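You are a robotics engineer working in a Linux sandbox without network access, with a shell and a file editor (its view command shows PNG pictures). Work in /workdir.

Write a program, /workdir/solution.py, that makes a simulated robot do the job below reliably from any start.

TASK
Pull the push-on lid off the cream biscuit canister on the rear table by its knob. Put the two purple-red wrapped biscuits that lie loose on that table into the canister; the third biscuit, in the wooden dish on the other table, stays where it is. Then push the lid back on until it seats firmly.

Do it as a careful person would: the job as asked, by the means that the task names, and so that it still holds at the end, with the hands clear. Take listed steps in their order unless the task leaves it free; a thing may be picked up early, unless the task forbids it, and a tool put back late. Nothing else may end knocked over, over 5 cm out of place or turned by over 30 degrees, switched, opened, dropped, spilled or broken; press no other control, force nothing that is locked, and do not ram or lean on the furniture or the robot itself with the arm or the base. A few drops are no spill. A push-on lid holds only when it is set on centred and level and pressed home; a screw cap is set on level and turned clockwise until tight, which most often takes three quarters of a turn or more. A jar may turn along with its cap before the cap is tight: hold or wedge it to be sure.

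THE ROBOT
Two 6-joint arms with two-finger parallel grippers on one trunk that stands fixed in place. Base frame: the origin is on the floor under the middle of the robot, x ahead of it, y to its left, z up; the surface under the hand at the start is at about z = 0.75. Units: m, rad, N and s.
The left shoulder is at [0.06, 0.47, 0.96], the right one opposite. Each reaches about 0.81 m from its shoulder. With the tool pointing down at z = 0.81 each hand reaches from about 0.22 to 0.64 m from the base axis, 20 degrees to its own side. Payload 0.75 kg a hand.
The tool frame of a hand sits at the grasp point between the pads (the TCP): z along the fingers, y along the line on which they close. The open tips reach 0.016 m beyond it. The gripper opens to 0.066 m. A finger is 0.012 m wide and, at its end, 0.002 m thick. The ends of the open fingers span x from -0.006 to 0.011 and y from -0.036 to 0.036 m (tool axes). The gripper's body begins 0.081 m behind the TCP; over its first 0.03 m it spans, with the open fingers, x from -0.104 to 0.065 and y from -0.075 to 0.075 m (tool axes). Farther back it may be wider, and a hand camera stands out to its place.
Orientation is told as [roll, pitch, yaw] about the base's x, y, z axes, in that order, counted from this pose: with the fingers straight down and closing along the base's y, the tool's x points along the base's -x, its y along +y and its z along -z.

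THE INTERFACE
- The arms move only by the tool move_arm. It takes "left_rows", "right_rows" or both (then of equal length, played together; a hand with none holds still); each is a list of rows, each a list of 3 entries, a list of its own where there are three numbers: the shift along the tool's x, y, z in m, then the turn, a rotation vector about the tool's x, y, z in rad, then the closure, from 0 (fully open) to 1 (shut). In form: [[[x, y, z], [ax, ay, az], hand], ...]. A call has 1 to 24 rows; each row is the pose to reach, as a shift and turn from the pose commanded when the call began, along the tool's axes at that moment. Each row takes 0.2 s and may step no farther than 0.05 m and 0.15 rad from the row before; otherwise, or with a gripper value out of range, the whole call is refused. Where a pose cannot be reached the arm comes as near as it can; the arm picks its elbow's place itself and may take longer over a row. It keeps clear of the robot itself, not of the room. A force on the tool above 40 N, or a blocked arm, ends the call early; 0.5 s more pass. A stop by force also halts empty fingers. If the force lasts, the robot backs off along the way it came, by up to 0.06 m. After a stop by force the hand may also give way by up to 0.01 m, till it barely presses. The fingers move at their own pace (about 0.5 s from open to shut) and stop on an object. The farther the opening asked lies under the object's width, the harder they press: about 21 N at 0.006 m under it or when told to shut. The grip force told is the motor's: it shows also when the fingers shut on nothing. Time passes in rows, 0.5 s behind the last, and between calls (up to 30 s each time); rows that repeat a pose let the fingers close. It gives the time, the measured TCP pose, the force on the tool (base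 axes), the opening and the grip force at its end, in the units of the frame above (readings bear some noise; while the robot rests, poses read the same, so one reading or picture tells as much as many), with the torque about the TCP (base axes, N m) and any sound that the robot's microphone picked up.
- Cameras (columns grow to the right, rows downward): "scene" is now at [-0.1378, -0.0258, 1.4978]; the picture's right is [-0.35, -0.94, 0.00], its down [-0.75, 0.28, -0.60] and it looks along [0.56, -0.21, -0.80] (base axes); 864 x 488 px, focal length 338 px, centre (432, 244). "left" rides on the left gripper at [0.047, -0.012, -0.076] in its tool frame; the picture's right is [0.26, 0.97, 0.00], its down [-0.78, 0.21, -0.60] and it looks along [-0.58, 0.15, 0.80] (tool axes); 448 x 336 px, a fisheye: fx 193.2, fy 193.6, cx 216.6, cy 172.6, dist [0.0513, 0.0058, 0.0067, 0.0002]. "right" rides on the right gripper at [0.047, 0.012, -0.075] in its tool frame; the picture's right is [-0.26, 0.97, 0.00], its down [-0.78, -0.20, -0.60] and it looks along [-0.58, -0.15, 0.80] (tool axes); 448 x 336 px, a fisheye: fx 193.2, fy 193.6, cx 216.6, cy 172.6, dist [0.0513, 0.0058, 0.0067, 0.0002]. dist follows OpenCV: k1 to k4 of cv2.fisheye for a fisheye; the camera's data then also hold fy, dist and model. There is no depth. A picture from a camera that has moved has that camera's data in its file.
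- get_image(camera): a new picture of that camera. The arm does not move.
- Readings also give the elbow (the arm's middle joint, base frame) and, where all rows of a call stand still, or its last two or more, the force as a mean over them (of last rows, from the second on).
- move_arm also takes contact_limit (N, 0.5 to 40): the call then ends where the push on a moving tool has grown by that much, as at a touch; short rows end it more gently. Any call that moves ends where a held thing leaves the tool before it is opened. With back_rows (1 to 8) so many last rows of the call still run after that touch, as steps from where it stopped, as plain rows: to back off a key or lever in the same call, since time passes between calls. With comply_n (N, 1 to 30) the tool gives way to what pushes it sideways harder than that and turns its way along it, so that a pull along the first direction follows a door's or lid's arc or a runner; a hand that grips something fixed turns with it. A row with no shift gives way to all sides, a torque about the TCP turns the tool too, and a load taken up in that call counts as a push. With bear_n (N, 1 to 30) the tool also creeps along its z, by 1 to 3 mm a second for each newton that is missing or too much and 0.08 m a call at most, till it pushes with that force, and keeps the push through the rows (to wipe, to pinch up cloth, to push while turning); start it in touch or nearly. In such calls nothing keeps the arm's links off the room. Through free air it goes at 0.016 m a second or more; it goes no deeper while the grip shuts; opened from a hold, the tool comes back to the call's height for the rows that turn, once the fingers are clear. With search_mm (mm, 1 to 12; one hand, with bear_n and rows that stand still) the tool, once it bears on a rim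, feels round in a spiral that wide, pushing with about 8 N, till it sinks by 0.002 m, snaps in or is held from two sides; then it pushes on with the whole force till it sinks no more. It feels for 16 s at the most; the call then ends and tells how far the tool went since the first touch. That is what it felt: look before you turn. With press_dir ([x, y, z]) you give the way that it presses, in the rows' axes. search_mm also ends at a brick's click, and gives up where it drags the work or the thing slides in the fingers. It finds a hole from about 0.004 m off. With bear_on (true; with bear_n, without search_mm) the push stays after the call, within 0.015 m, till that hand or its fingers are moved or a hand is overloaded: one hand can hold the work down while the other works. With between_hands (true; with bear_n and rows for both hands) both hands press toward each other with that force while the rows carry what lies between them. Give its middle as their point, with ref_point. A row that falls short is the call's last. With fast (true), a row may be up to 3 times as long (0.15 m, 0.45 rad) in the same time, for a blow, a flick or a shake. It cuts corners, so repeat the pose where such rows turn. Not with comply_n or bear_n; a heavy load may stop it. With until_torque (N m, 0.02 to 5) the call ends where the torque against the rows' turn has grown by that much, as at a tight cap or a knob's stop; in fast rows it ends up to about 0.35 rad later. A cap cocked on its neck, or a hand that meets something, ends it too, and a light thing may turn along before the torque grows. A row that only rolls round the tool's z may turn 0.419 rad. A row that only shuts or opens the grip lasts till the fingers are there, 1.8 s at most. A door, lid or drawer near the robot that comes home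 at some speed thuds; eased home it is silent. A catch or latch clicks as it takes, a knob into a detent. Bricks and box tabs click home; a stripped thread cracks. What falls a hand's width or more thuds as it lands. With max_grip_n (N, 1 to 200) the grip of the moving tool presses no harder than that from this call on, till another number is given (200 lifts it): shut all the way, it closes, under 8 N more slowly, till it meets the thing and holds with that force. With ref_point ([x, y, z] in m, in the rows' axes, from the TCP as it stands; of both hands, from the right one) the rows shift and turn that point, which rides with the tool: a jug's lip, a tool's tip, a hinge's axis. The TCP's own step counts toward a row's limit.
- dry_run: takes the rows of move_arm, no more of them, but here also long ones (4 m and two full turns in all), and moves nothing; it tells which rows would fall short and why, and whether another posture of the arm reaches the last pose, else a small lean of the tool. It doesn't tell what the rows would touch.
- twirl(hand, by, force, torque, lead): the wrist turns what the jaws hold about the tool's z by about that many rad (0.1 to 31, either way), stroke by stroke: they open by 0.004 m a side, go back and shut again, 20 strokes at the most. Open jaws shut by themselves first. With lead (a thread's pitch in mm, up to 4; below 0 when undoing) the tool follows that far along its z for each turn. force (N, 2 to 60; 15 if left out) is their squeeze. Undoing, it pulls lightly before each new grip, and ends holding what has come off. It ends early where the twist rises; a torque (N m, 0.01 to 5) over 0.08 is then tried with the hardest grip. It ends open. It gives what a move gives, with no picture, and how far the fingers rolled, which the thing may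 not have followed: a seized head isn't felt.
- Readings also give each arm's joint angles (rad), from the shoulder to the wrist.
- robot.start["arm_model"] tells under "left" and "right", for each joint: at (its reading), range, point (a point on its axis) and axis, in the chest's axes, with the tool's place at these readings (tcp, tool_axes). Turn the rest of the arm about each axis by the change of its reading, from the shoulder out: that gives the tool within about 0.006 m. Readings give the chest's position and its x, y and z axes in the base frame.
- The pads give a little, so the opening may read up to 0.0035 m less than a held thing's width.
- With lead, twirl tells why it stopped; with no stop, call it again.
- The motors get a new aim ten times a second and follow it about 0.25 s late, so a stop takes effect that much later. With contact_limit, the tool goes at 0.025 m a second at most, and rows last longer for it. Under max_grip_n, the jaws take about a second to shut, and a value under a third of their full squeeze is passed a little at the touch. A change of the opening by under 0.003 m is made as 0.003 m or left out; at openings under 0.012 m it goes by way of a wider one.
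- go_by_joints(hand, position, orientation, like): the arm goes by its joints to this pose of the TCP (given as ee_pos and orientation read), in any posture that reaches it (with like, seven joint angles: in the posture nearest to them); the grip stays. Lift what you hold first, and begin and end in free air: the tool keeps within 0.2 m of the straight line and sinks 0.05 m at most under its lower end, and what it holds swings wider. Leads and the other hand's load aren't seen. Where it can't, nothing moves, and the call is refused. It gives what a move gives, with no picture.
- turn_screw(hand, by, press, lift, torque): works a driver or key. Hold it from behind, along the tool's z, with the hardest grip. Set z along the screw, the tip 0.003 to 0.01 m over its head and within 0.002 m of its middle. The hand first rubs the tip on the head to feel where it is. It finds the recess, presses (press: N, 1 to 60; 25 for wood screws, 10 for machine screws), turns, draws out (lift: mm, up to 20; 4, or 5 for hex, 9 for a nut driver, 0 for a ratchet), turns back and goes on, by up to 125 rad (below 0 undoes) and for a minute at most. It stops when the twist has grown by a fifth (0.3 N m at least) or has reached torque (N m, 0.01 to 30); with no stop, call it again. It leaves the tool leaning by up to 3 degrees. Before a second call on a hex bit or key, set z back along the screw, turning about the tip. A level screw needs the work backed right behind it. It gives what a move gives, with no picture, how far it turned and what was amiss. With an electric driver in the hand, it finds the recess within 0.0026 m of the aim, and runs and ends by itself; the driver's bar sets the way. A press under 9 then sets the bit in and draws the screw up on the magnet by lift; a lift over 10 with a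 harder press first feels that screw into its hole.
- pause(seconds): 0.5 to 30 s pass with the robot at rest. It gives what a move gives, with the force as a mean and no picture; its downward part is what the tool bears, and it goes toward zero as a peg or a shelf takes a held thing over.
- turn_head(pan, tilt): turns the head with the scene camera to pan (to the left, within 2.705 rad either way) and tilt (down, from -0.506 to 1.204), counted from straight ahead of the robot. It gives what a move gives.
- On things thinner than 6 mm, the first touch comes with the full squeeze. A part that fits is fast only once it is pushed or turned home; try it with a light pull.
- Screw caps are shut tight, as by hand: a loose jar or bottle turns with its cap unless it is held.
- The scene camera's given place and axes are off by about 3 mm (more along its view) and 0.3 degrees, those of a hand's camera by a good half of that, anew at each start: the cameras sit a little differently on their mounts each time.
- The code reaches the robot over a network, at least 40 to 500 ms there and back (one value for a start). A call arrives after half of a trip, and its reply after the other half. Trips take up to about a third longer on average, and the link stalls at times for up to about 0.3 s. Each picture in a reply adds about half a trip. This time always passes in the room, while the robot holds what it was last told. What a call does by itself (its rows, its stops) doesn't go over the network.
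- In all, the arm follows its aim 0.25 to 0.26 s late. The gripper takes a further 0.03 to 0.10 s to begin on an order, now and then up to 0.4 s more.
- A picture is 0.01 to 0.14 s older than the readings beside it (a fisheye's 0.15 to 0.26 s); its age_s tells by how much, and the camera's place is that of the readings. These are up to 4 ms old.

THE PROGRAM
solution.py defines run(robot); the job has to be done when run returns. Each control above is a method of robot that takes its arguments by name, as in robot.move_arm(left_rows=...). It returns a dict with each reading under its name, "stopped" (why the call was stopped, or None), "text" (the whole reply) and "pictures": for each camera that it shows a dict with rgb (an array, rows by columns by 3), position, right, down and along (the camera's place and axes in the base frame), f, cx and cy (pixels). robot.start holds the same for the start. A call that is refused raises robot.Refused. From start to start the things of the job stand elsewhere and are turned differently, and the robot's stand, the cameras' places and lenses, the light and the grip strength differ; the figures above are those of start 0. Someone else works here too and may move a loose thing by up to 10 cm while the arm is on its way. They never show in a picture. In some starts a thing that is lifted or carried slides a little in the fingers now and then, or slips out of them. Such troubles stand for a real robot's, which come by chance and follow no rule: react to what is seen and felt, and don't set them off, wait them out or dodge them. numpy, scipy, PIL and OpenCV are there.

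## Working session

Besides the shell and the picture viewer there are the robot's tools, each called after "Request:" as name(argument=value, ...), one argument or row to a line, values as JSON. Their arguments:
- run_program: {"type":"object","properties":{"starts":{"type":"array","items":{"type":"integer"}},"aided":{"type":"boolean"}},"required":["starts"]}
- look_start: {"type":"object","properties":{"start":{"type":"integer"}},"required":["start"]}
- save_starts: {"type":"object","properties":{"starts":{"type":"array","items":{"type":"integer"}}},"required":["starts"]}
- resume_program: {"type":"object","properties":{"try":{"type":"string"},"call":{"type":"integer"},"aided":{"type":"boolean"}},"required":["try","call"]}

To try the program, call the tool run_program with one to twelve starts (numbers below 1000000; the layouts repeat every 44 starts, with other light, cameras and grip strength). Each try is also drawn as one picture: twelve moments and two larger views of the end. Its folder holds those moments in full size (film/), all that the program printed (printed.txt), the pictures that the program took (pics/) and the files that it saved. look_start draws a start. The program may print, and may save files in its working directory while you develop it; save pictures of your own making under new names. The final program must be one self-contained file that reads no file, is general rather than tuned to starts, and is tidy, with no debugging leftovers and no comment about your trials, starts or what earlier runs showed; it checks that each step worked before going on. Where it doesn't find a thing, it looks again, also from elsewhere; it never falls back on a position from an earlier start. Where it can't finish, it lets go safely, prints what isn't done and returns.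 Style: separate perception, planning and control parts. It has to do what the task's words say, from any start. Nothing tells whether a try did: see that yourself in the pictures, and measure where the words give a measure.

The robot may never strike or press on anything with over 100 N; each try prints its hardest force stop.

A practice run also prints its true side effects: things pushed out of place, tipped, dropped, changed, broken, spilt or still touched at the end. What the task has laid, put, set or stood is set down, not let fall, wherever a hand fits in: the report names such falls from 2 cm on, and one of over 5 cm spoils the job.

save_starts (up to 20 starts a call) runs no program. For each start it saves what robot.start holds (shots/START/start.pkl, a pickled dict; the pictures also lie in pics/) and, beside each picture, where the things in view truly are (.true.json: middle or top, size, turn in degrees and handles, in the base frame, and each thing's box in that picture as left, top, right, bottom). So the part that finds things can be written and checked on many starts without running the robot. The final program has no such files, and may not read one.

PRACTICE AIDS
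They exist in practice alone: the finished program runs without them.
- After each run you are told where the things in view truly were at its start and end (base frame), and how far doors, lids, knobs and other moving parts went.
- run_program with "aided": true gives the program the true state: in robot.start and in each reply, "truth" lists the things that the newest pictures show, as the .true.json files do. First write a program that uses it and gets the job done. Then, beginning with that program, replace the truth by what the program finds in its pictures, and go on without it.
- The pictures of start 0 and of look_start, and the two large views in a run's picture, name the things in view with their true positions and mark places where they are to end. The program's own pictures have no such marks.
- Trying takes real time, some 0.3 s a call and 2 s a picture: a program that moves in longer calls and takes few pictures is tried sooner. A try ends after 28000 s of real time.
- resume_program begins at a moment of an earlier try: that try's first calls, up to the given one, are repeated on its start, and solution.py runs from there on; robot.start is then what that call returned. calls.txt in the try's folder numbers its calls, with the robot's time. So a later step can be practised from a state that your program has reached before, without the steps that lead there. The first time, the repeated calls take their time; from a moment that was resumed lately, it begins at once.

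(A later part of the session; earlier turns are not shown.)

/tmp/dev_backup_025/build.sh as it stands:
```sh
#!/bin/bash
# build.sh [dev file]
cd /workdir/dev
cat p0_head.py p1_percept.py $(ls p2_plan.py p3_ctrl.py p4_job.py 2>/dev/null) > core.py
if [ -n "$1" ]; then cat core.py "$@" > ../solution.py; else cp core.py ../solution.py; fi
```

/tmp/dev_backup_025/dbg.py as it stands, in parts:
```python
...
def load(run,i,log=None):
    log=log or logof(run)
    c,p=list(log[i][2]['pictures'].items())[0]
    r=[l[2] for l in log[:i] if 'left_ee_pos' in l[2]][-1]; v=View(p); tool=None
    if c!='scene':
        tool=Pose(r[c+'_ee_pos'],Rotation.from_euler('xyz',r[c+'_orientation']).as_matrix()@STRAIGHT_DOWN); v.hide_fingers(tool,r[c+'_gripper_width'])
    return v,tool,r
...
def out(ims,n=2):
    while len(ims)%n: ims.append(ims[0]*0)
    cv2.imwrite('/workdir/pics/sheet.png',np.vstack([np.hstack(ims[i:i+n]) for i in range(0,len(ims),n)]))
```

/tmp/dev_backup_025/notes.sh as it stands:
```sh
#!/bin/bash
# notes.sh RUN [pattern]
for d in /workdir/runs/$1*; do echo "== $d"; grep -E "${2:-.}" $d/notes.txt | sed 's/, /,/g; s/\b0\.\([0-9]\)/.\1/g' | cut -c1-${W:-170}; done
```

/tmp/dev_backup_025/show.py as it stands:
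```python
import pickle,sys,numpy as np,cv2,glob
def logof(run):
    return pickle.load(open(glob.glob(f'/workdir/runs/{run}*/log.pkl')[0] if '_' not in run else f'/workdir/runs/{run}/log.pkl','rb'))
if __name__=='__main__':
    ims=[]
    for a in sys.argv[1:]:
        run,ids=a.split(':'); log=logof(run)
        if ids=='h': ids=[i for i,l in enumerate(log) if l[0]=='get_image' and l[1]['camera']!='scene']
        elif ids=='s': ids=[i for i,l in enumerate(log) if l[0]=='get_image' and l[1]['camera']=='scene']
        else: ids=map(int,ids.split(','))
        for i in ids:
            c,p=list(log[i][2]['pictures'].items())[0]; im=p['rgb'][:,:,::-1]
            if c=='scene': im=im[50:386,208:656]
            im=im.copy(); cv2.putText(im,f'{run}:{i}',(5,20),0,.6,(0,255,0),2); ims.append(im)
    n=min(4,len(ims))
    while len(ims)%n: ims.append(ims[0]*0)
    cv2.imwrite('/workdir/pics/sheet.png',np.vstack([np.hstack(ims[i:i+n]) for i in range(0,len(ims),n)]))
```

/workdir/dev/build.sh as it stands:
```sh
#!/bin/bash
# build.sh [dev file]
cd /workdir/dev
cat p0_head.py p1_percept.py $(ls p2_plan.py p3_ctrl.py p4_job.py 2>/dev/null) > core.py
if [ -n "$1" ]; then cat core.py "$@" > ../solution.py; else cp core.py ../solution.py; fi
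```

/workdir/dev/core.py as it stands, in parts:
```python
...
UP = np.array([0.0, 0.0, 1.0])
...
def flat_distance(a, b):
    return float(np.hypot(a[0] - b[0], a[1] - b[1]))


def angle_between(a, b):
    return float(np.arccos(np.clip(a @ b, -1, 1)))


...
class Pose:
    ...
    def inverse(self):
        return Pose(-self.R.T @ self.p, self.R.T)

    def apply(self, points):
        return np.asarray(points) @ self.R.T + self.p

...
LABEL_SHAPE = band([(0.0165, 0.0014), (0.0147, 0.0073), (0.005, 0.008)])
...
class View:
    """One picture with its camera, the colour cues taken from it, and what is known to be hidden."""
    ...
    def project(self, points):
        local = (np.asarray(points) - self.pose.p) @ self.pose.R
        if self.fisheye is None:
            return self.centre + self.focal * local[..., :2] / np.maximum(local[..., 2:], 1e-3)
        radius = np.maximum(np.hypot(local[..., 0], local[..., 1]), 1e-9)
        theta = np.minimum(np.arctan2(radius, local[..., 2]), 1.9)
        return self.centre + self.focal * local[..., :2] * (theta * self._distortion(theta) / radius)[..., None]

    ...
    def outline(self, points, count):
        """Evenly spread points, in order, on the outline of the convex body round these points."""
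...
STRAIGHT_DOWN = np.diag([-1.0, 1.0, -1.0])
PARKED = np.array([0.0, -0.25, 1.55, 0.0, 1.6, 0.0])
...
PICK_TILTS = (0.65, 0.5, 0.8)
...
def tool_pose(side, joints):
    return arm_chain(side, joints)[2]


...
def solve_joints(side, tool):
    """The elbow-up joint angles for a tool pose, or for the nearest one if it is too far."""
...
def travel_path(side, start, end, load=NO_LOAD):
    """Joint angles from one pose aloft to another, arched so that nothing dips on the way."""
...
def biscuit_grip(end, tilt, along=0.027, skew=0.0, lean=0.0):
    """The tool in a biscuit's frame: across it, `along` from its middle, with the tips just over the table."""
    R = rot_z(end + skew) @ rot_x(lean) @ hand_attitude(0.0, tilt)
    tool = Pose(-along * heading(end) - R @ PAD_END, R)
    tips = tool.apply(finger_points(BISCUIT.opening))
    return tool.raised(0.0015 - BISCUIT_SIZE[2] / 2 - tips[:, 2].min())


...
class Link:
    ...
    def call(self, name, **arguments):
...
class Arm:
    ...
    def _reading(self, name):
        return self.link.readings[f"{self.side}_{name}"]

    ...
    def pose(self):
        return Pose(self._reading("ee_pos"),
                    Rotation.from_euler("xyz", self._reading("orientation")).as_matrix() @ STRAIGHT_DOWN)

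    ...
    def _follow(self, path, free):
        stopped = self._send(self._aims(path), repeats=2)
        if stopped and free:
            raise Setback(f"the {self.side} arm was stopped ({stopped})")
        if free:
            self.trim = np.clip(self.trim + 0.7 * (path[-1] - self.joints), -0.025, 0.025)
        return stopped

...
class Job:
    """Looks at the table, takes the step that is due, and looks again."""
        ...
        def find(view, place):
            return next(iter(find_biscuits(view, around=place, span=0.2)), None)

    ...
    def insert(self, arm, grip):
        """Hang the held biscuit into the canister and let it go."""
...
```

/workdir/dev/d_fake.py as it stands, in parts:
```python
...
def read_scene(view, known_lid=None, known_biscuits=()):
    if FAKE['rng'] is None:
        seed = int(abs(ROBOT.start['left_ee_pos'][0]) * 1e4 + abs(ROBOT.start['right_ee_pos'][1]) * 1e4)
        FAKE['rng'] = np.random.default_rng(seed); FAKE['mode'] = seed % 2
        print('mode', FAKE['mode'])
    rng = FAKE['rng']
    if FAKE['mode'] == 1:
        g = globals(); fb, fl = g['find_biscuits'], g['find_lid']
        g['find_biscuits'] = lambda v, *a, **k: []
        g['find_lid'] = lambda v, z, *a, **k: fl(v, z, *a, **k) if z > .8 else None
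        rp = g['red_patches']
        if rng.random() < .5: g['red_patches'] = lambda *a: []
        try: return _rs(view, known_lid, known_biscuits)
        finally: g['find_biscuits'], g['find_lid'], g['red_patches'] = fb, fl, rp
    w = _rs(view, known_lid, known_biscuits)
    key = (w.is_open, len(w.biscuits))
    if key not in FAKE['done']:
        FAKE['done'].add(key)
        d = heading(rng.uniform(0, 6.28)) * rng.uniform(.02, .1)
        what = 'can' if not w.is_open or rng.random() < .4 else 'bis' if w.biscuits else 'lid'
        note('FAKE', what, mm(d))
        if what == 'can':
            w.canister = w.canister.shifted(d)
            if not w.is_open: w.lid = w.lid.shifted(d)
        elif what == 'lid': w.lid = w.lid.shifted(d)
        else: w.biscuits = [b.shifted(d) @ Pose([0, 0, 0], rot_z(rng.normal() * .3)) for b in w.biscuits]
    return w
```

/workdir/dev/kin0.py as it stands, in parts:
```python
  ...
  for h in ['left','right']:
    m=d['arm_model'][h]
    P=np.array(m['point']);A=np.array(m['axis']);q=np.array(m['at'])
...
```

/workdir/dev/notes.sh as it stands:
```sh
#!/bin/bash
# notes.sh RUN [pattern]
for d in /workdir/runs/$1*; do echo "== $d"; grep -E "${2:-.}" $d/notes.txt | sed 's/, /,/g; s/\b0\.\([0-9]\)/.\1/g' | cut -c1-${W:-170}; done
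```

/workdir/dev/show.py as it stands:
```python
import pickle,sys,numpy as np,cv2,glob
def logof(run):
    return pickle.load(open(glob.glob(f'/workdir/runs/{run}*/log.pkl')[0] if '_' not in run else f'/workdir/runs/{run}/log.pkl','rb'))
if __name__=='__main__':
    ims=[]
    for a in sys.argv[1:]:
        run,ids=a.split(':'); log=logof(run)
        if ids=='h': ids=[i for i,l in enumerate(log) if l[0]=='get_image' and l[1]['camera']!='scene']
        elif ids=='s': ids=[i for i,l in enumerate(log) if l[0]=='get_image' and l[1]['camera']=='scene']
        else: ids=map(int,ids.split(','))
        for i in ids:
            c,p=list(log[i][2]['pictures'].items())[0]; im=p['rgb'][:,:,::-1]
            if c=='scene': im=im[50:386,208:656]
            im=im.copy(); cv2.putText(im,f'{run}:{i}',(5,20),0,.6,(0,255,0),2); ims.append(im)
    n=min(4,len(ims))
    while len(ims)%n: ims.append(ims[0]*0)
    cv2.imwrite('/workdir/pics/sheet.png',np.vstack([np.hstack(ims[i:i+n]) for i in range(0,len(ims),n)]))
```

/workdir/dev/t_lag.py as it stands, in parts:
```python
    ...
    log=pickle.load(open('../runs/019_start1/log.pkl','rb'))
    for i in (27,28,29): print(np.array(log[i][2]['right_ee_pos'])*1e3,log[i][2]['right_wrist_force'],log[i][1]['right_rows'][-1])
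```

```bash
cd /workdir/dev; W=190 ./notes.sh 029_start91 | grep -v "find_lid S\|> survey" | sed -n 1,48p
```

```text
== /workdir/runs/029_start91
  7 find_mouth S None
  7 find_biscuits S [ .3427 -.1371  .758 ] tilt[0. 0.] yaw64 sup1.00 seen1.00 | [.4634 .2201 .758 ] tilt[0. 0.] yaw20 sup1.00 seen1.00
  7 > open_canister bis[.553,.015,.817]t0 wra[.338,-.137,.758]t0 wra[.454,.219,.758]t0
 11 find_lid H [.5515 .023  .8885] tilt[-1.8 -2.6] yaw-0 sup0.93 seen0.68
 13 find_lid H [.5498 .0204 .8897] tilt[-2.7 -3.2] yaw-0 sup0.72 seen0.78
 18 grip .0194 bis[.553,.015,.818]t0 lid[.553,.015,.893]t0 wra[.338,-.137,.758]t0 wra[.454,.219,.758]t0
 19 move_arm stopped: None heard: pop
 20 > put_down bis[.553,.015,.817]t0 lid[.553,.015,.931]t0 wra[.338,-.137,.758]t0 wra[.454,.219,.758]t0
 35 lower True sunk [-2.2 -.2 29. ] bis[.553,.015,.817]t0 lid[.455,-.439,.772]t0 wra[.338,-.137,.758]t0 wra[.454,.219,.758]t0
 39 find_mouth S [.5588 .0133 .885 ] tilt[0. 0.] yaw0 sup1.00 seen1.00
 39 find_biscuits S [ .3418 -.1381  .758 ] tilt[0. 0.] yaw63 sup1.00 seen1.00 | [.4632 .2201 .758 ] tilt[0. 0.] yaw20 sup0.99 seen1.00
 39 > pick_biscuit bis[.553,.015,.817]t0 lid[.455,-.438,.772]t0 wra[.338,-.137,.758]t0 wra[.454,.219,.758]t0
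 44 find_biscuits H [.4439 .2166 .7567] tilt[5.  2.5] yaw26 sup0.95 seen1.00
 46 find_biscuits H [.4491 .2251 .7563] tilt[-.2  1. ] yaw27 sup0.84 seen1.00
 50 grip .0331 bis[.553,.015,.817]t0 lid[.455,-.438,.772]t0 wra[.338,-.137,.758]t0 wra[.455,.218,.758]t0
 51 > insert bis[.553,.015,.817]t0 lid[.455,-.438,.772]t0 wra[.338,-.137,.758]t0 wra[.454,.217,.773]t25
 56 find_mouth H [.5613 .0241 .8986] tilt[3.3 3.5] yaw-0 sup1.00 seen0.69
 58 fit_mouth_arc [.546  .0106 .8963] tilt[3.5 3.5] yaw-0 sup1.00 seen0.34 d[-14.8 -13.    1.1]
 67 lower False sunk [-.1  1.7 84.4] bis[.551,.018,.818]t0 lid[.455,-.438,.772]t0 wra[.338,-.137,.758]t0 wra[.57,-.034,.899]t120
 68 fit_mouth_arc [.5516 .0223 .8932] tilt[3.4 3.4] yaw-0 sup0.81 seen0.24 d[ .5  6.7 -.8]
 72 lower False sunk [-1.2  3.  25. ] bis[.542,.038,.817]t0 lid[.455,-.438,.772]t0 wra[.338,-.137,.758]t0 wra[.571,-.029,.868]t121
 78 find_mouth S [.5479 .0366 .885 ] tilt[0. 0.] yaw0 sup1.00 seen1.00
 78 find_biscuits S [ .6267 -.0932  .758 ] tilt[0. 0.] yaw113 sup0.99 seen1.00 | [ .3425 -.1371  .758 ] tilt[0. 0.] yaw64 sup1.00 seen1.00
 78 > pick_biscuit bis[.542,.038,.817]t0 lid[.455,-.438,.772]t0 wra[.338,-.137,.758]t0 wra[.622,-.089,.758]t0
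 83 find_biscuits H [ .3383 -.1303  .7627] tilt[-1.2 -2.4] yaw62 sup1.00 seen1.00
 85 find_biscuits H [ .3355 -.134   .7633] tilt[-.4 -.4] yaw62 sup0.86 seen1.00
 89 grip .0331 bis[.542,.038,.817]t0 lid[.455,-.438,.772]t0 wra[.338,-.136,.758]t0 wra[.622,-.089,.758]t0
 90 > put_down bis[.542,.038,.817]t0 lid[.455,-.438,.772]t0 wra[.34,-.137,.786]t0 wra[.622,-.089,.758]t0
102 lower True sunk [-2.9 -3.3 14.5] bis[.542,.038,.817]t0 wra[.355,.02,.758]t1 wra[.622,-.089,.758]t0
106 find_mouth S [.5479 .0366 .885 ] tilt[0. 0.] yaw0 sup1.00 seen1.00
106 find_biscuits S [ .6267 -.0932  .758 ] tilt[0. 0.] yaw113 sup0.99 seen1.00 | [.3596 .0205 .758 ] tilt[0. 0.] yaw90 sup1.00 seen1.00
106 > pick_biscuit bis[.542,.038,.817]t0 lid[.455,-.438,.772]t0 wra[.355,.02,.758]t0 wra[.622,-.089,.758]t0
111 find_biscuits H [.3591 .0201 .7687] tilt[ 1.6 -1. ] yaw97 sup0.96 seen1.00
113 find_biscuits H [.3626 .0241 .7673] tilt[ .7 -2.4] yaw98 sup0.85 seen1.00
116 grip .0335 bis[.542,.038,.817]t0 lid[.455,-.438,.772]t0 wra[.352,.019,.758]t0 wra[.622,-.089,.758]t0
117 > insert bis[.542,.038,.817]t0 lid[.455,-.438,.772]t0 wra[.352,.022,.786]t1 wra[.622,-.089,.758]t0
122 find_mouth H [.5277 .0426 .8743] tilt[1.3 2.7] yaw-0 sup0.97 seen0.61
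124 fit_mouth_arc [.5337 .0301 .8785] tilt[1.3 2.9] yaw-0 sup1.00 seen0.33 d[  5.7 -13.    1.4]
133 lower False sunk [-.6 -.4 88.6] bis[.542,.038,.817]t0 lid[.455,-.438,.772]t0 wra[.568,.026,.884]t85 wra[.622,-.089,.758]t0
134 fit_mouth_arc [.5363 .0408 .878 ] tilt[1.3 2.9] yaw-0 sup0.75 seen0.23 d[.7 6.3 .2]
138 lower False sunk [-.9 -0.  31.3] bis[.542,.038,.818]t0 lid[.455,-.438,.772]t0 wra[.569,.031,.852]t85 wra[.622,-.089,.758]t0
145 find_mouth S [.5477 .0365 .885 ] tilt[0. 0.] yaw0 sup1.00 seen1.00
145 find_biscuits S [ .6266 -.0933  .758 ] tilt[0. 0.] yaw113 sup0.99 seen1.00
145 SETBACK no way was found to take a biscuit
146 find_mouth S [.5477 .0365 .885 ] tilt[0. 0.] yaw0 sup1.00 seen1.00
146 find_biscuits S [ .6266 -.0933  .758 ] tilt[0. 0.] yaw113 sup0.99 seen1.00
146 SETBACK no way was found to take a biscuit
```

```bash
cd /workdir/dev; W=190 ./notes.sh 029_start94 | grep -v "find_lid S\|> survey" | awk '$1>=112 && $1<160'; sed -n 140,168p ../runs/029_start94/calls.txt | tr '\n' ';'
```

```text
117 find_mouth S [.4304 .1548 .885 ] tilt[0. 0.] yaw0 sup1.00 seen1.00
117 find_biscuits S 
117 > close_canister bis[.428,.156,.817]t0 lid[.564,-.421,.772]t0 wra[.428,.156,.769]t12 wra[.428,.156,.787]t14
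122 find_mouth H [.4281 .1538 .8857] tilt[-0.   .3] yaw0 sup1.00 seen0.44
124 find_mouth H [.4307 .1531 .8837] tilt[ .6 -0. ] yaw0 sup1.00 seen0.97
129 find_lid H [ .5605 -.429   .7565] tilt[ 1.3 -0. ] yaw0 sup0.91 seen0.60
131 find_lid H [ .562  -.4303  .7578] tilt[0.  1.2] yaw-0 sup0.82 seen0.75
134 grip .0198 bis[.428,.156,.817]t0 lid[.567,-.419,.772]t0 wra[.428,.156,.769]t12 wra[.428,.156,.787]t14
136 > hook_lid bis[.428,.156,.817]t0 lid[.566,-.419,.81]t2 wra[.428,.156,.769]t12 wra[.428,.156,.787]t14
141 fit_held_lid [.3606 .0423 .9671] tilt[ 1.3 -9. ] yaw99 sup0.77 seen0.76 d[-3.4  1.9  1.4] 5.3
150 lower True sunk [ 61.3  92.9 -39.7] lid[-66. -95.  44.] t15 can[.428,.156,.817] t0
150 SETBACK the lid did not slip over the rim
151 SETBACK go_by_joints was refused (it found no way there; nothing moved)
151 SETBACK go_by_joints was refused (it found no way there; nothing moved)
151 SETBACK go_by_joints was refused (it found no way there; nothing moved)
151 SETBACK go_by_joints was refused (it found no way there; nothing moved)
151 SETBACK go_by_joints was refused (it found no way there; nothing moved)
151 SETBACK go_by_joints was refused (it found no way there; nothing moved)
151 SETBACK go_by_joints was refused (it found no way there; nothing moved)
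151 SETBACK go_by_joints was refused (it found no way there; nothing moved)
151 SETBACK go_by_joints was refused (it found no way there; nothing moved)
151 SETBACK go_by_joints was refused (it found no way there; nothing moved)
151 SETBACK go_by_joints was refused (it found no way there; nothing moved)
151 > set_aside bis[.428,.156,.817]t0 lid[.342,.021,1.005]t15 wra[.428,.156,.769]t12 wra[.428,.156,.787]t14
151 > put_down bis[.428,.156,.817]t0 lid[.342,.021,1.005]t15 wra[.428,.156,.769]t12 wra[.428,.156,.787]t14
151 SETBACK go_by_joints was refused (it found no way there; nothing moved)
151 > set_aside bis[.428,.156,.817]t0 lid[.342,.021,1.005]t15 wra[.428,.156,.769]t12 wra[.428,.156,.787]t14
151 > put_down bis[.428,.156,.817]t0 lid[.342,.021,1.005]t15 wra[.428,.156,.769]t12 wra[.428,.156,.787]t14
151 SETBACK go_by_joints was refused (it found no way there; nothing moved)
151 > set_aside bis[.428,.156,.817]t0 lid[.342,.021,1.005]t15 wra[.428,.156,.769]t12 wra[.428,.156,.787]t14
151 > put_down bis[.428,.156,.817]t0 lid[.342,.021,1.005]t15 wra[.428,.156,.769]t12 wra[.428,.156,.787]t14
151 SETBACK go_by_joints was refused (it found no way there; nothing moved)
140 295.7 s get_image;141 296.3 s get_image;142 298.3 s move_arm;143 301.7 s move_arm;144 304.9 s move_arm;145 308.1 s move_arm;146 311.2 s move_arm;147 317.0 s move_arm;148 319.3 s move_arm;149 320.5 s move_arm;150 321.8 s move_arm;151 324.1 s move_arm;
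```

```bash
cd /workdir/dev; cat > t94.py <<'E'
from dbg import *
np.set_printoptions(precision=3,suppress=True,linewidth=190)
log=logof('029_start94')
for i in range(135,152):
    n,k,r=log[i]
    if 'right_ee_pos' not in r: print(i,n); continue
    T=Pose(r['right_ee_pos'],Rotation.from_euler('xyz',r['right_orientation']).as_matrix()@STRAIGHT_DOWN)
    print(i,n,len(k.get('right_rows',[])),T.p,np.array(r['right_joint angles']),'model',solve_joints('right',T),np.array(r['right_wrist_force']))
    if i>=142: print('    ',r['text'][:r['text'].find('clock')][:250].replace('\n',' '))
print([j['range'] for j in log[0][2]['arm_model']['right']['joints']] if 'joints' in log[0][2]['arm_model']['right'] else log[0][2]['arm_model']['right'])
E
python t94.py
```

```text
135 move_arm 9 [ 0.558 -0.425  0.808] [ 0.4    0.66   0.     1.874 -1.573  0.866  2.377] model [ 0.4    0.659  1.875 -1.572  0.866  2.378] [ 12.3   4.3 -11.2]
136 move_arm 5 [ 0.558 -0.425  0.828] [ 0.398  0.604  0.     1.883 -1.532  0.862  2.316] model [ 0.398  0.605  1.883 -1.531  0.864  2.316] [ 12.3   6.6 -10.8]
137 move_arm 10 [ 0.557 -0.426  0.991] [ 0.396  0.26   0.     1.78  -1.176  0.963  1.758] model [ 0.397  0.26   1.78  -1.175  0.964  1.757] [-0.9 -1.6 -9.9]
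138 move_arm 24 [ 0.36  -0.066  1.179] [ 0.757 -0.112  0.     1.799  1.241  0.485 -0.993] model [ 0.756 -0.111  1.8    1.244  0.487 -0.997] [ 2.6 -1.3  6. ]
139 move_arm 20 [0.359 0.031 0.996] [ 1.028  0.291  0.     1.815  3.009  0.119 -3.005] model [ 1.028  0.29   1.816  3.01   0.117 -3.005] [-0.4 -1.6  3.8]
140 get_image
141 get_image
142 move_arm 8 [0.395 0.09  0.972] [ 1.03   0.529  0.     1.518  3.054  0.068 -3.053] model [ 1.03   0.528  1.52   3.067  0.069 -3.064] [ -7.7 -16.7  -1. ]
     
143 move_arm 12 [0.396 0.089 0.957] [ 1.028  0.552  0.     1.536  3.079  0.106 -3.074] model [ 1.028  0.55   1.537  3.087  0.107 -3.082] [ -7.5 -16.5   2.3]
     
144 move_arm 11 [0.394 0.09  0.955] [ 1.031  0.553  0.     1.534  3.079  0.099 -3.074] model [ 1.031  0.553  1.535  3.069  0.103 -3.065] [ -7.2 -15.3   2.7]
     
145 move_arm 11 [0.394 0.09  0.957] [ 1.031  0.552  0.     1.532  3.079  0.096 -3.074] model [ 1.031  0.551  1.534  3.076  0.099 -3.072] [ -8.4 -17.3   0.2]
     
146 move_arm 11 [0.394 0.09  0.956] [ 1.031  0.553  0.     1.531  3.079  0.098 -3.075] model [ 1.031  0.553  1.532  3.072  0.098 -3.068] [ -8.4 -16.2   0.1]
     
147 move_arm 24 [0.401 0.105 0.938] [ 1.037  0.632  0.     1.393  3.068 -0.059 -3.072] model [ 1.037  0.631  1.394 -0.078  0.058  0.076] [ -9.3 -18.3   1. ]
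     
148 move_arm 7 [0.401 0.107 0.939] [ 1.042  0.637  0.     1.346  3.04  -0.155 -3.042] model [ 1.042  0.635  1.347 -0.103  0.155  0.101] [10.9 19.3 -4.8]
     
149 move_arm 9 [0.391 0.09  0.94 ] [ 1.042  0.574  0.     1.445  3.021 -0.133 -3.025] model [ 1.042  0.573  1.446 -0.128  0.132  0.125] [10.  18.3 -1.1]
     
150 move_arm 3 [0.367 0.054 0.958] [ 1.042  0.419  0.     1.635  3.068 -0.112 -3.072] model [ 1.043  0.419  1.637 -0.082  0.11   0.078] [ 8.8 17.8 -4.5]
     
151 move_arm 6 [0.345 0.014 1.026] [ 1.045  0.192  0.     1.738  3.054 -0.236 -3.051] model [ 1.046  0.192  1.739 -0.09   0.235  0.096] [ 4.2  3.7 -7.7]
     
{'at': [1.09031, 0.55816, 0.0, 0.72117, 0.0007, 1.8778, 1.08734], 'range': [[-3.05433, 3.05433], [-1.81514, 1.22173], [0.0, 0.0], [0.03491, 3.10669], [-3.05433, 3.05433], [-1.8326, 2.19911], [-3.05433, 3.05433]], 'point': [[0.06, -0.47, -0.0481], [0.06, -0.47, 0.0], [0.06, -0.47, 0.0], [0.1568, -0.2843, 0.2229], [0.2453, -0.1144, 0.2804], [0.2896, -0.0295, 0.3091], [0.2888, -0.0309, 0.2044]], 'axis': [[0.0, 0.0, 1.0], [-0.8868, 0.4622, 0.0], [0.0, 0.0, 0.0], [-0.8868, 0.4622, 0.0], [0.4427, 0.8494, 0.2874], [-0.8869, 0.462, 0.0006], [-0.0077, -0.0135, -0.9999]], 'slides': [False, False, False, False, False, False, False], 'tcp': [0.2881, -0.0322, 0.1094], 'tool_axes': [[-1.0, -0.0023, 0.007], [-0.0024, 0.9999, -0.0134], [-0.0069, -0.0135, -0.9999]]}
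```

```bash
cd /workdir/dev; cat > t91.py <<'E'
from dbg import *
log=logof('029_start91'); ims=[]
for i in (46,56,58,68,122,134):
    v,tool,r=load('029_start91',i,log); im=v.rgb[:,:,::-1].astype(np.uint8).copy(); cv2.putText(im,str(i),(5,20),0,.6,(0,255,0),2); ims.append(im)
out(ims,3)
for i in range(46,74):
    r=log[i][2]; w=[(t['centre'],t['tilt'],t['yaw']) for t in r.get('truth',[]) if 'wrapped' in t['name'] and t['centre'][0]>.4]
    if 'left_ee_pos' in r: print(i,r['left_ee_pos'],r['left_gripper_width'],r['left_wrist_force'],w)
E
python t91.py | sed 's/, /,/g; s/\b0\.\([0-9]\)/.\1/g'
```

```text
47 [.4201,.2108,.7857] .0659 [2.7,-1.5,4.0] [([.454,.219,.758],0,20.0)]
48 [.421,.2119,.7864] .0659 [6.0,-8.6,-10.2] [([.454,.219,.758],0,20.0)]
49 [.421,.2133,.7691] .0659 [-2.3,.4,5.5] [([.454,.219,.758],0,20.0)]
50 [.4209,.2137,.7689] .0331 [-4.2,7.1,5.6] [([.455,.218,.758],0,22.0)]
51 [.4218,.2143,.7983] .0331 [7.5,-8.6,-9.1] [([.454,.217,.773],25,20.0)]
52 [.4205,.2133,.9676] .0331 [.4,.4,-7.9] [([.453,.221,.944],25,21.0)]
53 [.4462,.1506,1.0314] .0331 [1.1,-1.3,6.0] [([.458,.124,.993],106,-31.0)]
54 [.4756,.1547,1.0213] .0331 [-2.6,2.1,3.9] [([.486,.123,.985],114,-50.0)]
55 [.4776,.1538,1.0094] .0331 [1.7,-.7,6.9] [([.488,.122,.973],114,-49.0)]
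57 [.5756,.0161,1.0175] .0331 [-21.8,14.4,-6.0] [([.587,-.016,.981],115,-57.0)]
59 [.559,.0052,1.0174] .0331 [23.8,-17.0,1.5] [([.57,-.027,.981],116,-57.0)]
60 [.5613,.0032,1.0054] .0331 [2.3,-3.2,7.0] [([.571,-.029,.969],116,-58.0)]
61 [.561,.0036,.9937] .0331 [2.3,-1.0,5.4] [([.571,-.029,.957],116,-58.0)]
62 [.5618,.0037,.9835] .0331 [2.6,-1.1,5.8] [([.571,-.029,.947],116,-58.0)]
63 [.5634,.0033,.9734] .0331 [3.3,-1.0,6.2] [([.573,-.03,.937],116,-58.0)]
64 [.5622,.0036,.9601] .0331 [4.2,-2.0,5.5] [([.571,-.03,.924],116,-59.0)]
65 [.5621,.0036,.9496] .0331 [3.3,-1.4,4.9] [([.571,-.03,.914],116,-59.0)]
66 [.5617,.0031,.9434] .0331 [4.2,-3.1,5.9] [([.57,-.032,.908],117,-59.0)]
67 [.5616,.0025,.9332] .0331 [3.6,-3.0,6.9] [([.57,-.034,.899],120,-61.0)]
69 [.5634,.0106,.9214] .0331 [-7.8,2.6,3.7] [([.571,-.026,.887],120,-61.0)]
70 [.5642,.0101,.9138] .0331 [2.7,-.5,6.7] [([.572,-.026,.879],120,-61.0)]
71 [.5631,.0098,.9059] .0331 [4.1,-2.5,5.6] [([.57,-.027,.872],121,-61.0)]
72 [.5632,.0079,.9019] .0331 [-10.1,5.8,6.7] [([.571,-.029,.868],121,-61.0)]
73 [.5637,.0083,.9008] .0425 [-8.4,6.0,6.6] [([.622,-.089,.758],0,113.0)]
```

View /workdir/pics/sheet.png

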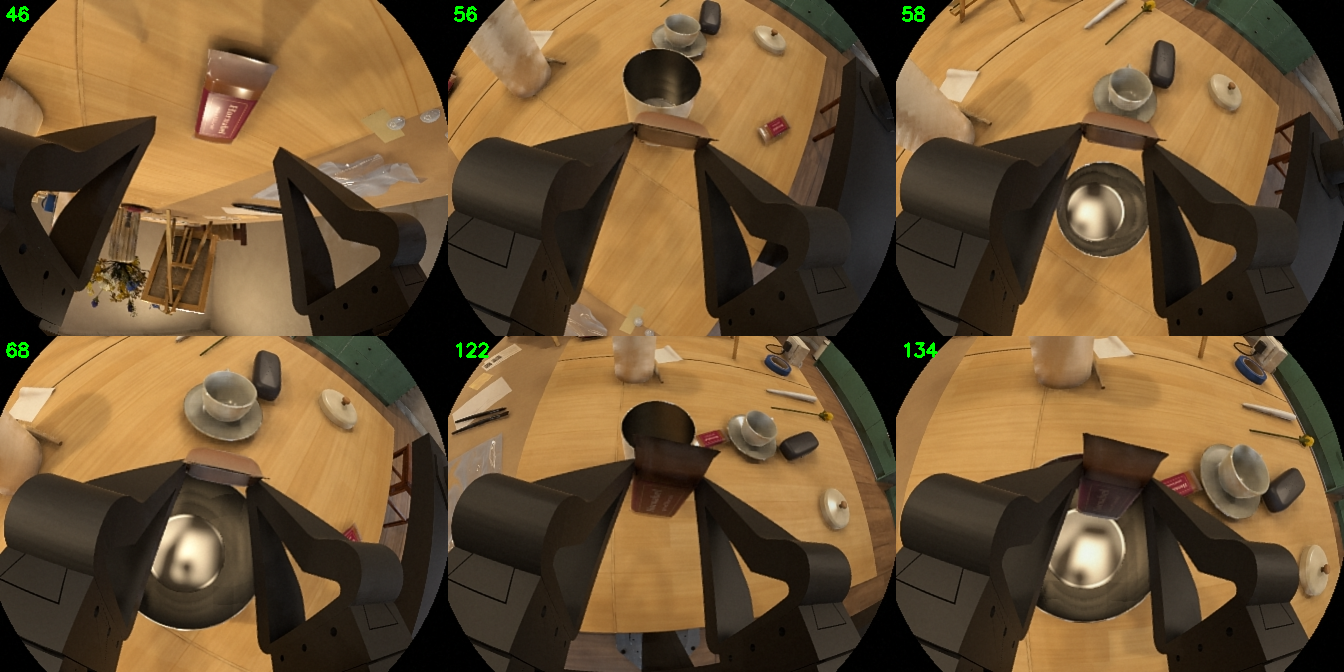

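```bash
cd /workdir/dev; cat > t_piv.py <<'E'
from dbg import *
import glob,os,pickle
from multiprocessing import Pool
def one(d):
    run=os.path.basename(d); R=[]
    if not os.path.exists(d+'/notes.txt'): return R
    log=logof(run); N=open(d+'/notes.txt').read().splitlines()
    for l in N:
        if '> insert' not in l: continue
        i0=int(l[:3]); side=[k[:-5] for k in log[i0][1] if k.endswith('_rows')][0]
        def T(i):
            r=[x[2] for x in log[:i+1] if 'left_ee_pos' in x[2]][-1]
            return Pose(r[side+'_ee_pos'],Rotation.from_euler('xyz',r[side+'_orientation']).as_matrix()@STRAIGHT_DOWN),r[side+'_gripper_width']
        tilt=min(PICK_TILTS,key=lambda t:abs(t-angle_between(T(i0-1)[0].axis,-UP)))
        end=next((int(x[:3]) for x in N if int(x[:3])>i0 and ('> survey' in x)),len(log)-1)
        pics=[i for i in range(i0,min(end,i0+25)) if log[i][0]=='get_image' and side in log[i][2]['pictures']]
        for n,i in enumerate(pics[:3]):
            tool,w=T(i)
            if w<.025: continue
            hold=biscuit_grip(0.,tilt); pred=tool@hold.inverse(); piv=None
            th=[t for t in log[i][2].get('truth',[]) if 'wrapped' in t['name'] and t['centre'][2]>.84]
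            if th:
                a=np.degrees(angle_between(pred.axis,UP)); piv=min((th[0]['tilt']-a,180-th[0]['tilt']-a),key=abs) if abs(a-90)<0 else th[0]['tilt']-a
            R.append(dict(run=run,i=i,n=n,side=side,tool=tool,w=w,tilt=tilt,piv=piv,pic=log[i][2]['pictures'][side],lift=[t['tilt'] for t in log[i0][2].get('truth',[]) if 'wrapped' in t['name'] and flat_distance(t['centre'],T(i0)[0].p)<.06]))
    return R
if __name__=='__main__':
    R=sum(Pool(2).map(one,sorted(sum([glob.glob(f'../runs/0{r}*') for r in range(18,30)],[]))),[])
    pickle.dump(R,open('/tmp/piv.pkl','wb'))
    A=[r for r in R if r['n']==0]; print(len(R),len(A))
    print('lift',sorted([(r['lift'][0],r['run']) for r in A if r['lift']],reverse=True)[:10])
    print('piv',np.histogram([r['piv'] for r in A if r['piv'] is not None],np.arange(-30,45,5)))
    print([(r['run'],r['i'],round(r['piv'])) for r in R if r['piv'] is not None and abs(r['piv'])>10])
E
sed -i 's/^from dbg import \*/from dbg import */' t_piv.py; timeout 550 python t_piv.py
```

```text
408 188
lift [(180, '019_start2'), (179, '019_start2'), (25, '029_start91'), (3, '021_start19'), (2, '024_start55'), (2, '021_start6'), (1, '029_start99'), (1, '029_start97'), (1, '029_start96'), (1, '029_start95')]
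piv (array([ 0,  0,  0,  0, 31, 65, 44, 19,  2,  0,  0,  1,  1,  0]), array([-30, -25, -20, -15, -10,  -5,   0,   5,  10,  15,  20,  25,  30,  35,  40]))
[('019_start2', 72, 59), ('019_start2', 109, 34), ('019_start2', 117, 31), ('024_start62', 127, 13), ('024_start62', 137, 12), ('026_start100', 82, 11), ('029_start91', 56, 25), ('029_start91', 58, 25), ('029_start91', 68, 29)]
```

```bash
cd /workdir/dev; cat > t_piv2.py <<'E'
from dbg import *
import pickle
R=pickle.load(open('/tmp/piv.pkl','rb')); A=[r for r in R if r['n']==0]
rng=np.random.default_rng(1)
S=[r for r in A if r['piv'] is not None and r['piv']>10]+[A[k] for k in rng.choice(len(A),20,replace=False)]
ims=[]
for r in S[:24]:
    v=View(r['pic']); im=np.clip(v.rgb[:,:,::-1]*1.5,0,255).astype(np.uint8)
    B=r['tool']@biscuit_grip(0.,r['tilt']).inverse()
    for u in v.project(v.outline(B.apply(LABEL_SHAPE),24)): cv2.circle(im,tuple(u.round().astype(int)),0,(0,255,0),-1)
    im=cv2.resize(im[70:220,150:290],None,fx=1.5,fy=1.5,interpolation=cv2.INTER_CUBIC)
    cv2.putText(im,f"{r['run'][1:3]}_{r['run'][9:]} {r['tilt']} {r['piv'] if r['piv'] is None else round(r['piv'])}",(2,14),0,.5,(255,255,255),2); ims.append(im)
out(ims,6)
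E
python t_piv2.py
```

```text
(no output)
```

View /workdir/pics/sheet.png

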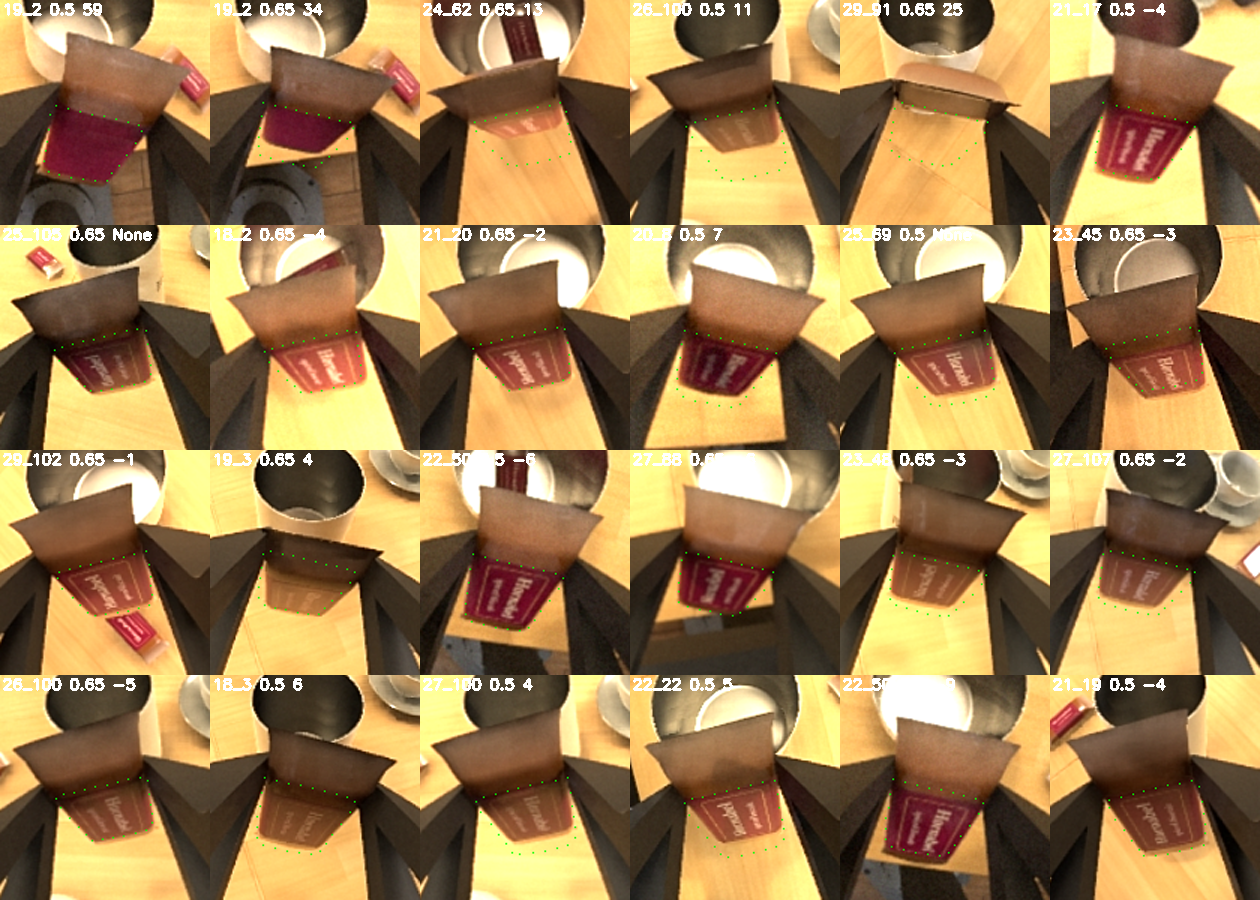

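```bash
cd /workdir/dev; cat > e8.py <<'E'
def run(robot):
    np.set_printoptions(precision=3, suppress=True)
    job = Job(robot); arm = job.arms['right']
    def J(): return np.array(arm._reading('joint angles'))
    def go(tag, joints, like=True):
        T = tool_pose('right', joints)
        k = dict(like=np.insert(joints, 2, 0.0).tolist()) if like else {}
        try:
            job.link.call("go_by_joints", hand='right', position=T.p.tolist(), orientation=Rotation.from_matrix(T.R @ STRAIGHT_DOWN).as_euler("xyz").tolist(), **k)
            print(tag, 'ok', J()); return True
        except Setback as s:
            print(tag, s); return False
    j = arm.joints; print(J(), j)
    for tag, d in (('same', [0]*6), ('up', [0,-.15,0,0,0,0]), ('pitch', [0,-.1,0,0,.3,0]), ('pitch2', [0,-.25,0,0,.7,0])):
        if go(tag, j + d): break
E
./build.sh e8.py
```

```text
(no output)
```

Request:
resume_program(
  try="runs/029_start94",
  call=151,
)

```text
start 94: the program ran to its end; ended at 326 s after 4 calls; force stops 0; side effects: biscuit tin/cap is still touched; picture: runs/030_start94/film.png
truly, at the start (base frame, m): biscuit canister middle [0.428, 0.155, 0.817], turned -175.0 degrees; wrapped biscuit middle [0.369, -0.053, 0.758], turned 54.0 degrees; wrapped biscuit middle [0.608, 0.282, 0.758], turned -31.0 degrees; lid middle [0.428, 0.155, 0.893], turned -175.0 degrees; plastic wrapping film middle [0.508, 0.48, 0.754], its own corners [[0.669, 0.426, 0.758], [0.592, 0.63, 0.754], [0.354, 0.524, 0.762], [0.425, 0.371, 0.782]], 90% lying open
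truly, at the end (base frame, m): biscuit canister middle [0.428, 0.156, 0.817], turned -175.0 degrees; wrapped biscuit middle [0.428, 0.156, 0.769], turned 5.0 degrees; wrapped biscuit middle [0.428, 0.156, 0.787], turned 174.0 degrees; lid middle [0.342, 0.021, 1.005], turned 179.0 degrees; coffee cup middle [0.648, -0.061, 0.783], turned -55.0 degrees; saucer middle [0.641, -0.051, 0.76], turned 90.0 degrees; plastic wrapping film middle [0.508, 0.48, 0.754], its own corners [[0.669, 0.426, 0.758], [0.592, 0.63, 0.754], [0.354, 0.524, 0.762], [0.425, 0.371, 0.782]], 90% lying open; glasses case lid middle [0.633, -0.205, 0.779], turned to -0.0 degrees (shut 0.0, open 95.0)
truly, parts that move: glasses case lid turns from 0 (shut) to 95 (open) degrees: -0 at the start, -0 to -0 on the way, -0 at the end
[ 1.045  0.192  0.     1.738  3.054 -0.236 -3.051] [ 1.046  0.192  1.739 -0.092  0.233  0.097]
same go_by_joints was refused (it found no way there; nothing moved)
up go_by_joints was refused (it found no way there; nothing moved)
pitch go_by_joints was refused (it found no way there; nothing moved)
pitch2 go_by_joints was refused (it found no way there; nothing moved)
```

```bash
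cd /workdir/dev; cat > e8.py <<'E'
def run(robot):
    np.set_printoptions(precision=3, suppress=True)
    job = Job(robot); arm = job.arms['right']
    def J(): return np.array(arm._reading('joint angles'))
    def go(tag, joints, like=True):
        T = tool_pose('right', joints)
        k = dict(like=np.insert(joints, 2, 0.0).tolist()) if like else {}
        try:
            job.link.call("go_by_joints", hand='right', position=T.p.tolist(), orientation=Rotation.from_matrix(T.R @ STRAIGHT_DOWN).as_euler("xyz").tolist(), **k)
            print(tag, 'ok', J()); arm.command = T; return True
        except Setback as s:
            print(tag, s); return False
    j = arm.joints; print(J(), j)
    go('nolike', j + [0,-.05,0,0,0,0], False)
    go('like', arm.joints)
    for k in range(3):
        arm._follow(travel_path('right', arm.joints, arm.joints + (PARKED - arm.joints) / (3 - k)), True)
        print(J(), arm.joints, arm.pose.p)
    go('like', arm.joints)
E
./build.sh e8.py
```

```text
(no output)
```

Request:
resume_program(
  try="runs/029_start94",
  call=151,
)

```text
start 94: the program ran to its end; ended at 337 s after 6 calls; force stops 0; side effects: none; picture: runs/031_start94/film.png
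truly, at the start (base frame, m): biscuit canister middle [0.428, 0.155, 0.817], turned -175.0 degrees; wrapped biscuit middle [0.369, -0.053, 0.758], turned 54.0 degrees; wrapped biscuit middle [0.608, 0.282, 0.758], turned -31.0 degrees; lid middle [0.428, 0.155, 0.893], turned -175.0 degrees; plastic wrapping film middle [0.508, 0.48, 0.754], its own corners [[0.669, 0.426, 0.758], [0.592, 0.63, 0.754], [0.354, 0.524, 0.762], [0.425, 0.371, 0.782]], 90% lying open
truly, at the end (base frame, m): biscuit canister middle [0.428, 0.156, 0.817], turned -175.0 degrees; wrapped biscuit middle [0.428, 0.156, 0.787], turned 174.0 degrees; plastic wrapping film middle [0.508, 0.48, 0.754], its own corners [[0.669, 0.426, 0.758], [0.592, 0.63, 0.754], [0.354, 0.524, 0.762], [0.425, 0.371, 0.782]], 90% lying open
truly, parts that move: glasses case lid turns from 0 (shut) to 95 (open) degrees: -0 at the start, -0 to -0 on the way, -0 at the end
[ 1.045  0.192  0.     1.738  3.054 -0.236 -3.051] [ 1.046  0.192  1.739 -0.092  0.233  0.097]
nolike ok [ 1.045  0.185  0.     1.74   3.061 -0.236 -3.056]
like go_by_joints was refused (it found no way there; nothing moved)
[ 0.709  0.038  0.     1.681  3.056 -0.686 -3.058] [ 0.709  0.038  1.681 -0.085  0.686  0.085] [ 0.448 -0.151  1.066]
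[ 0.471 -0.068  0.     1.639  3.058 -1.016 -3.058] [ 0.47  -0.07   1.64  -0.083  1.016  0.084] [ 0.462 -0.282  1.095]
[ 0.237 -0.227  0.     1.628  3.058 -1.368 -3.058] [ 0.238 -0.227  1.628 -0.084  1.369  0.084] [ 0.412 -0.401  1.131]
like ok [ 0.243 -0.223  0.     1.639 -0.084  1.372  0.082]
```

```bash
cd /workdir/dev; cat t_plan.py t_lidmc.py | head -60
```

```text
import pickle,json,time,sys,dataclasses
from core import *
np.set_printoptions(precision=2,suppress=True)
D=pickle.load(open('survey.pkl','rb'))
def tl(g): return round(np.degrees(angle_between(g.tool.axis,-UP)))
for s in (map(int,sys.argv[1].split(',')) if len(sys.argv)>1 else sorted(D)):
    pic,th=D[s]; t0=time.time()
    tb=[Pose(t['centre'],rot_z(np.radians(t['yaw']))) for t in th if 'wrapped' in t['name'] and t['centre'][0]<.9]
    W=read_scene(View(pic),known_biscuits=tb)
    m=plan_opening(W)
    if not m: print(s,'no lid plan'); continue
    o=f'{s} lid {m.fetch.side[0]}{tl(m.fetch)} {m.leave.tool.p[:2]} {m.fetch.cost:.1f}/{m.cost:.1f}'
    W.lid=Pose((m.leave.tool@m.fetch.tool.inverse()).p); W.is_open=True; P=BiscuitPlanner(W)
    c=plan_closing(W); o+=' cl '+(f'{c.fetch.side[0]}{tl(c.leave)} {c.cost:.1f}' if c else 'NONE')
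    for b in W.biscuits:
        d=P.direct(b)
        if d: o+=f' | D {d.fetch.side[0]}{tl(d.fetch)} c{d.fetch.cost:.1f} ins {tl(d.insertion)} z{d.insertion.tool.p[2]*1000:.0f} c{d.insertion.cost:.1f}'
        else:
            d=P.relay(b)
            o+=' | NONE' if not d else f' | R {d.fetch.side[0]}{tl(d.fetch)} c{d.fetch.cost:.1f} {d.place.p[:2]} c{d.cost:.1f}'
    print(o,'%.0fs'%(time.time()-t0))
from dbg import *
rng=np.random.default_rng(0)
cases=[('016',13,[.3286,.044,.8903]),('016',17,[.3306,.042,.8915]),('004_start0',13,[.3294,.029,.8944]),('004_start0',7,[.3332,.0293,.88]),('005_start0',24,[.3313,.0327,.9382]),('004_start0',3,[.337,.026,.881])]
for run,i,p in cases:
    v,t,r=load(run,i); R=[]; bad=[]
    for k in range(30):
        g=np.array(p)+rng.normal(size=3)*[.008,.008,.007]; FITS.clear()
        s=find_lid(v,g[2],g)
        if s: R.append(np.r_[s.pose.p*1000,np.degrees(s.pose.axis[:2]),s.support])
        else: bad.append((((g-p)*1000).round().tolist(),[round(float(f[2].support),2) for f in FITS]))
    R=np.array(R); print(run,i,len(R),R.mean(0).round(1),R.std(0).round(2),bad[:3])
```

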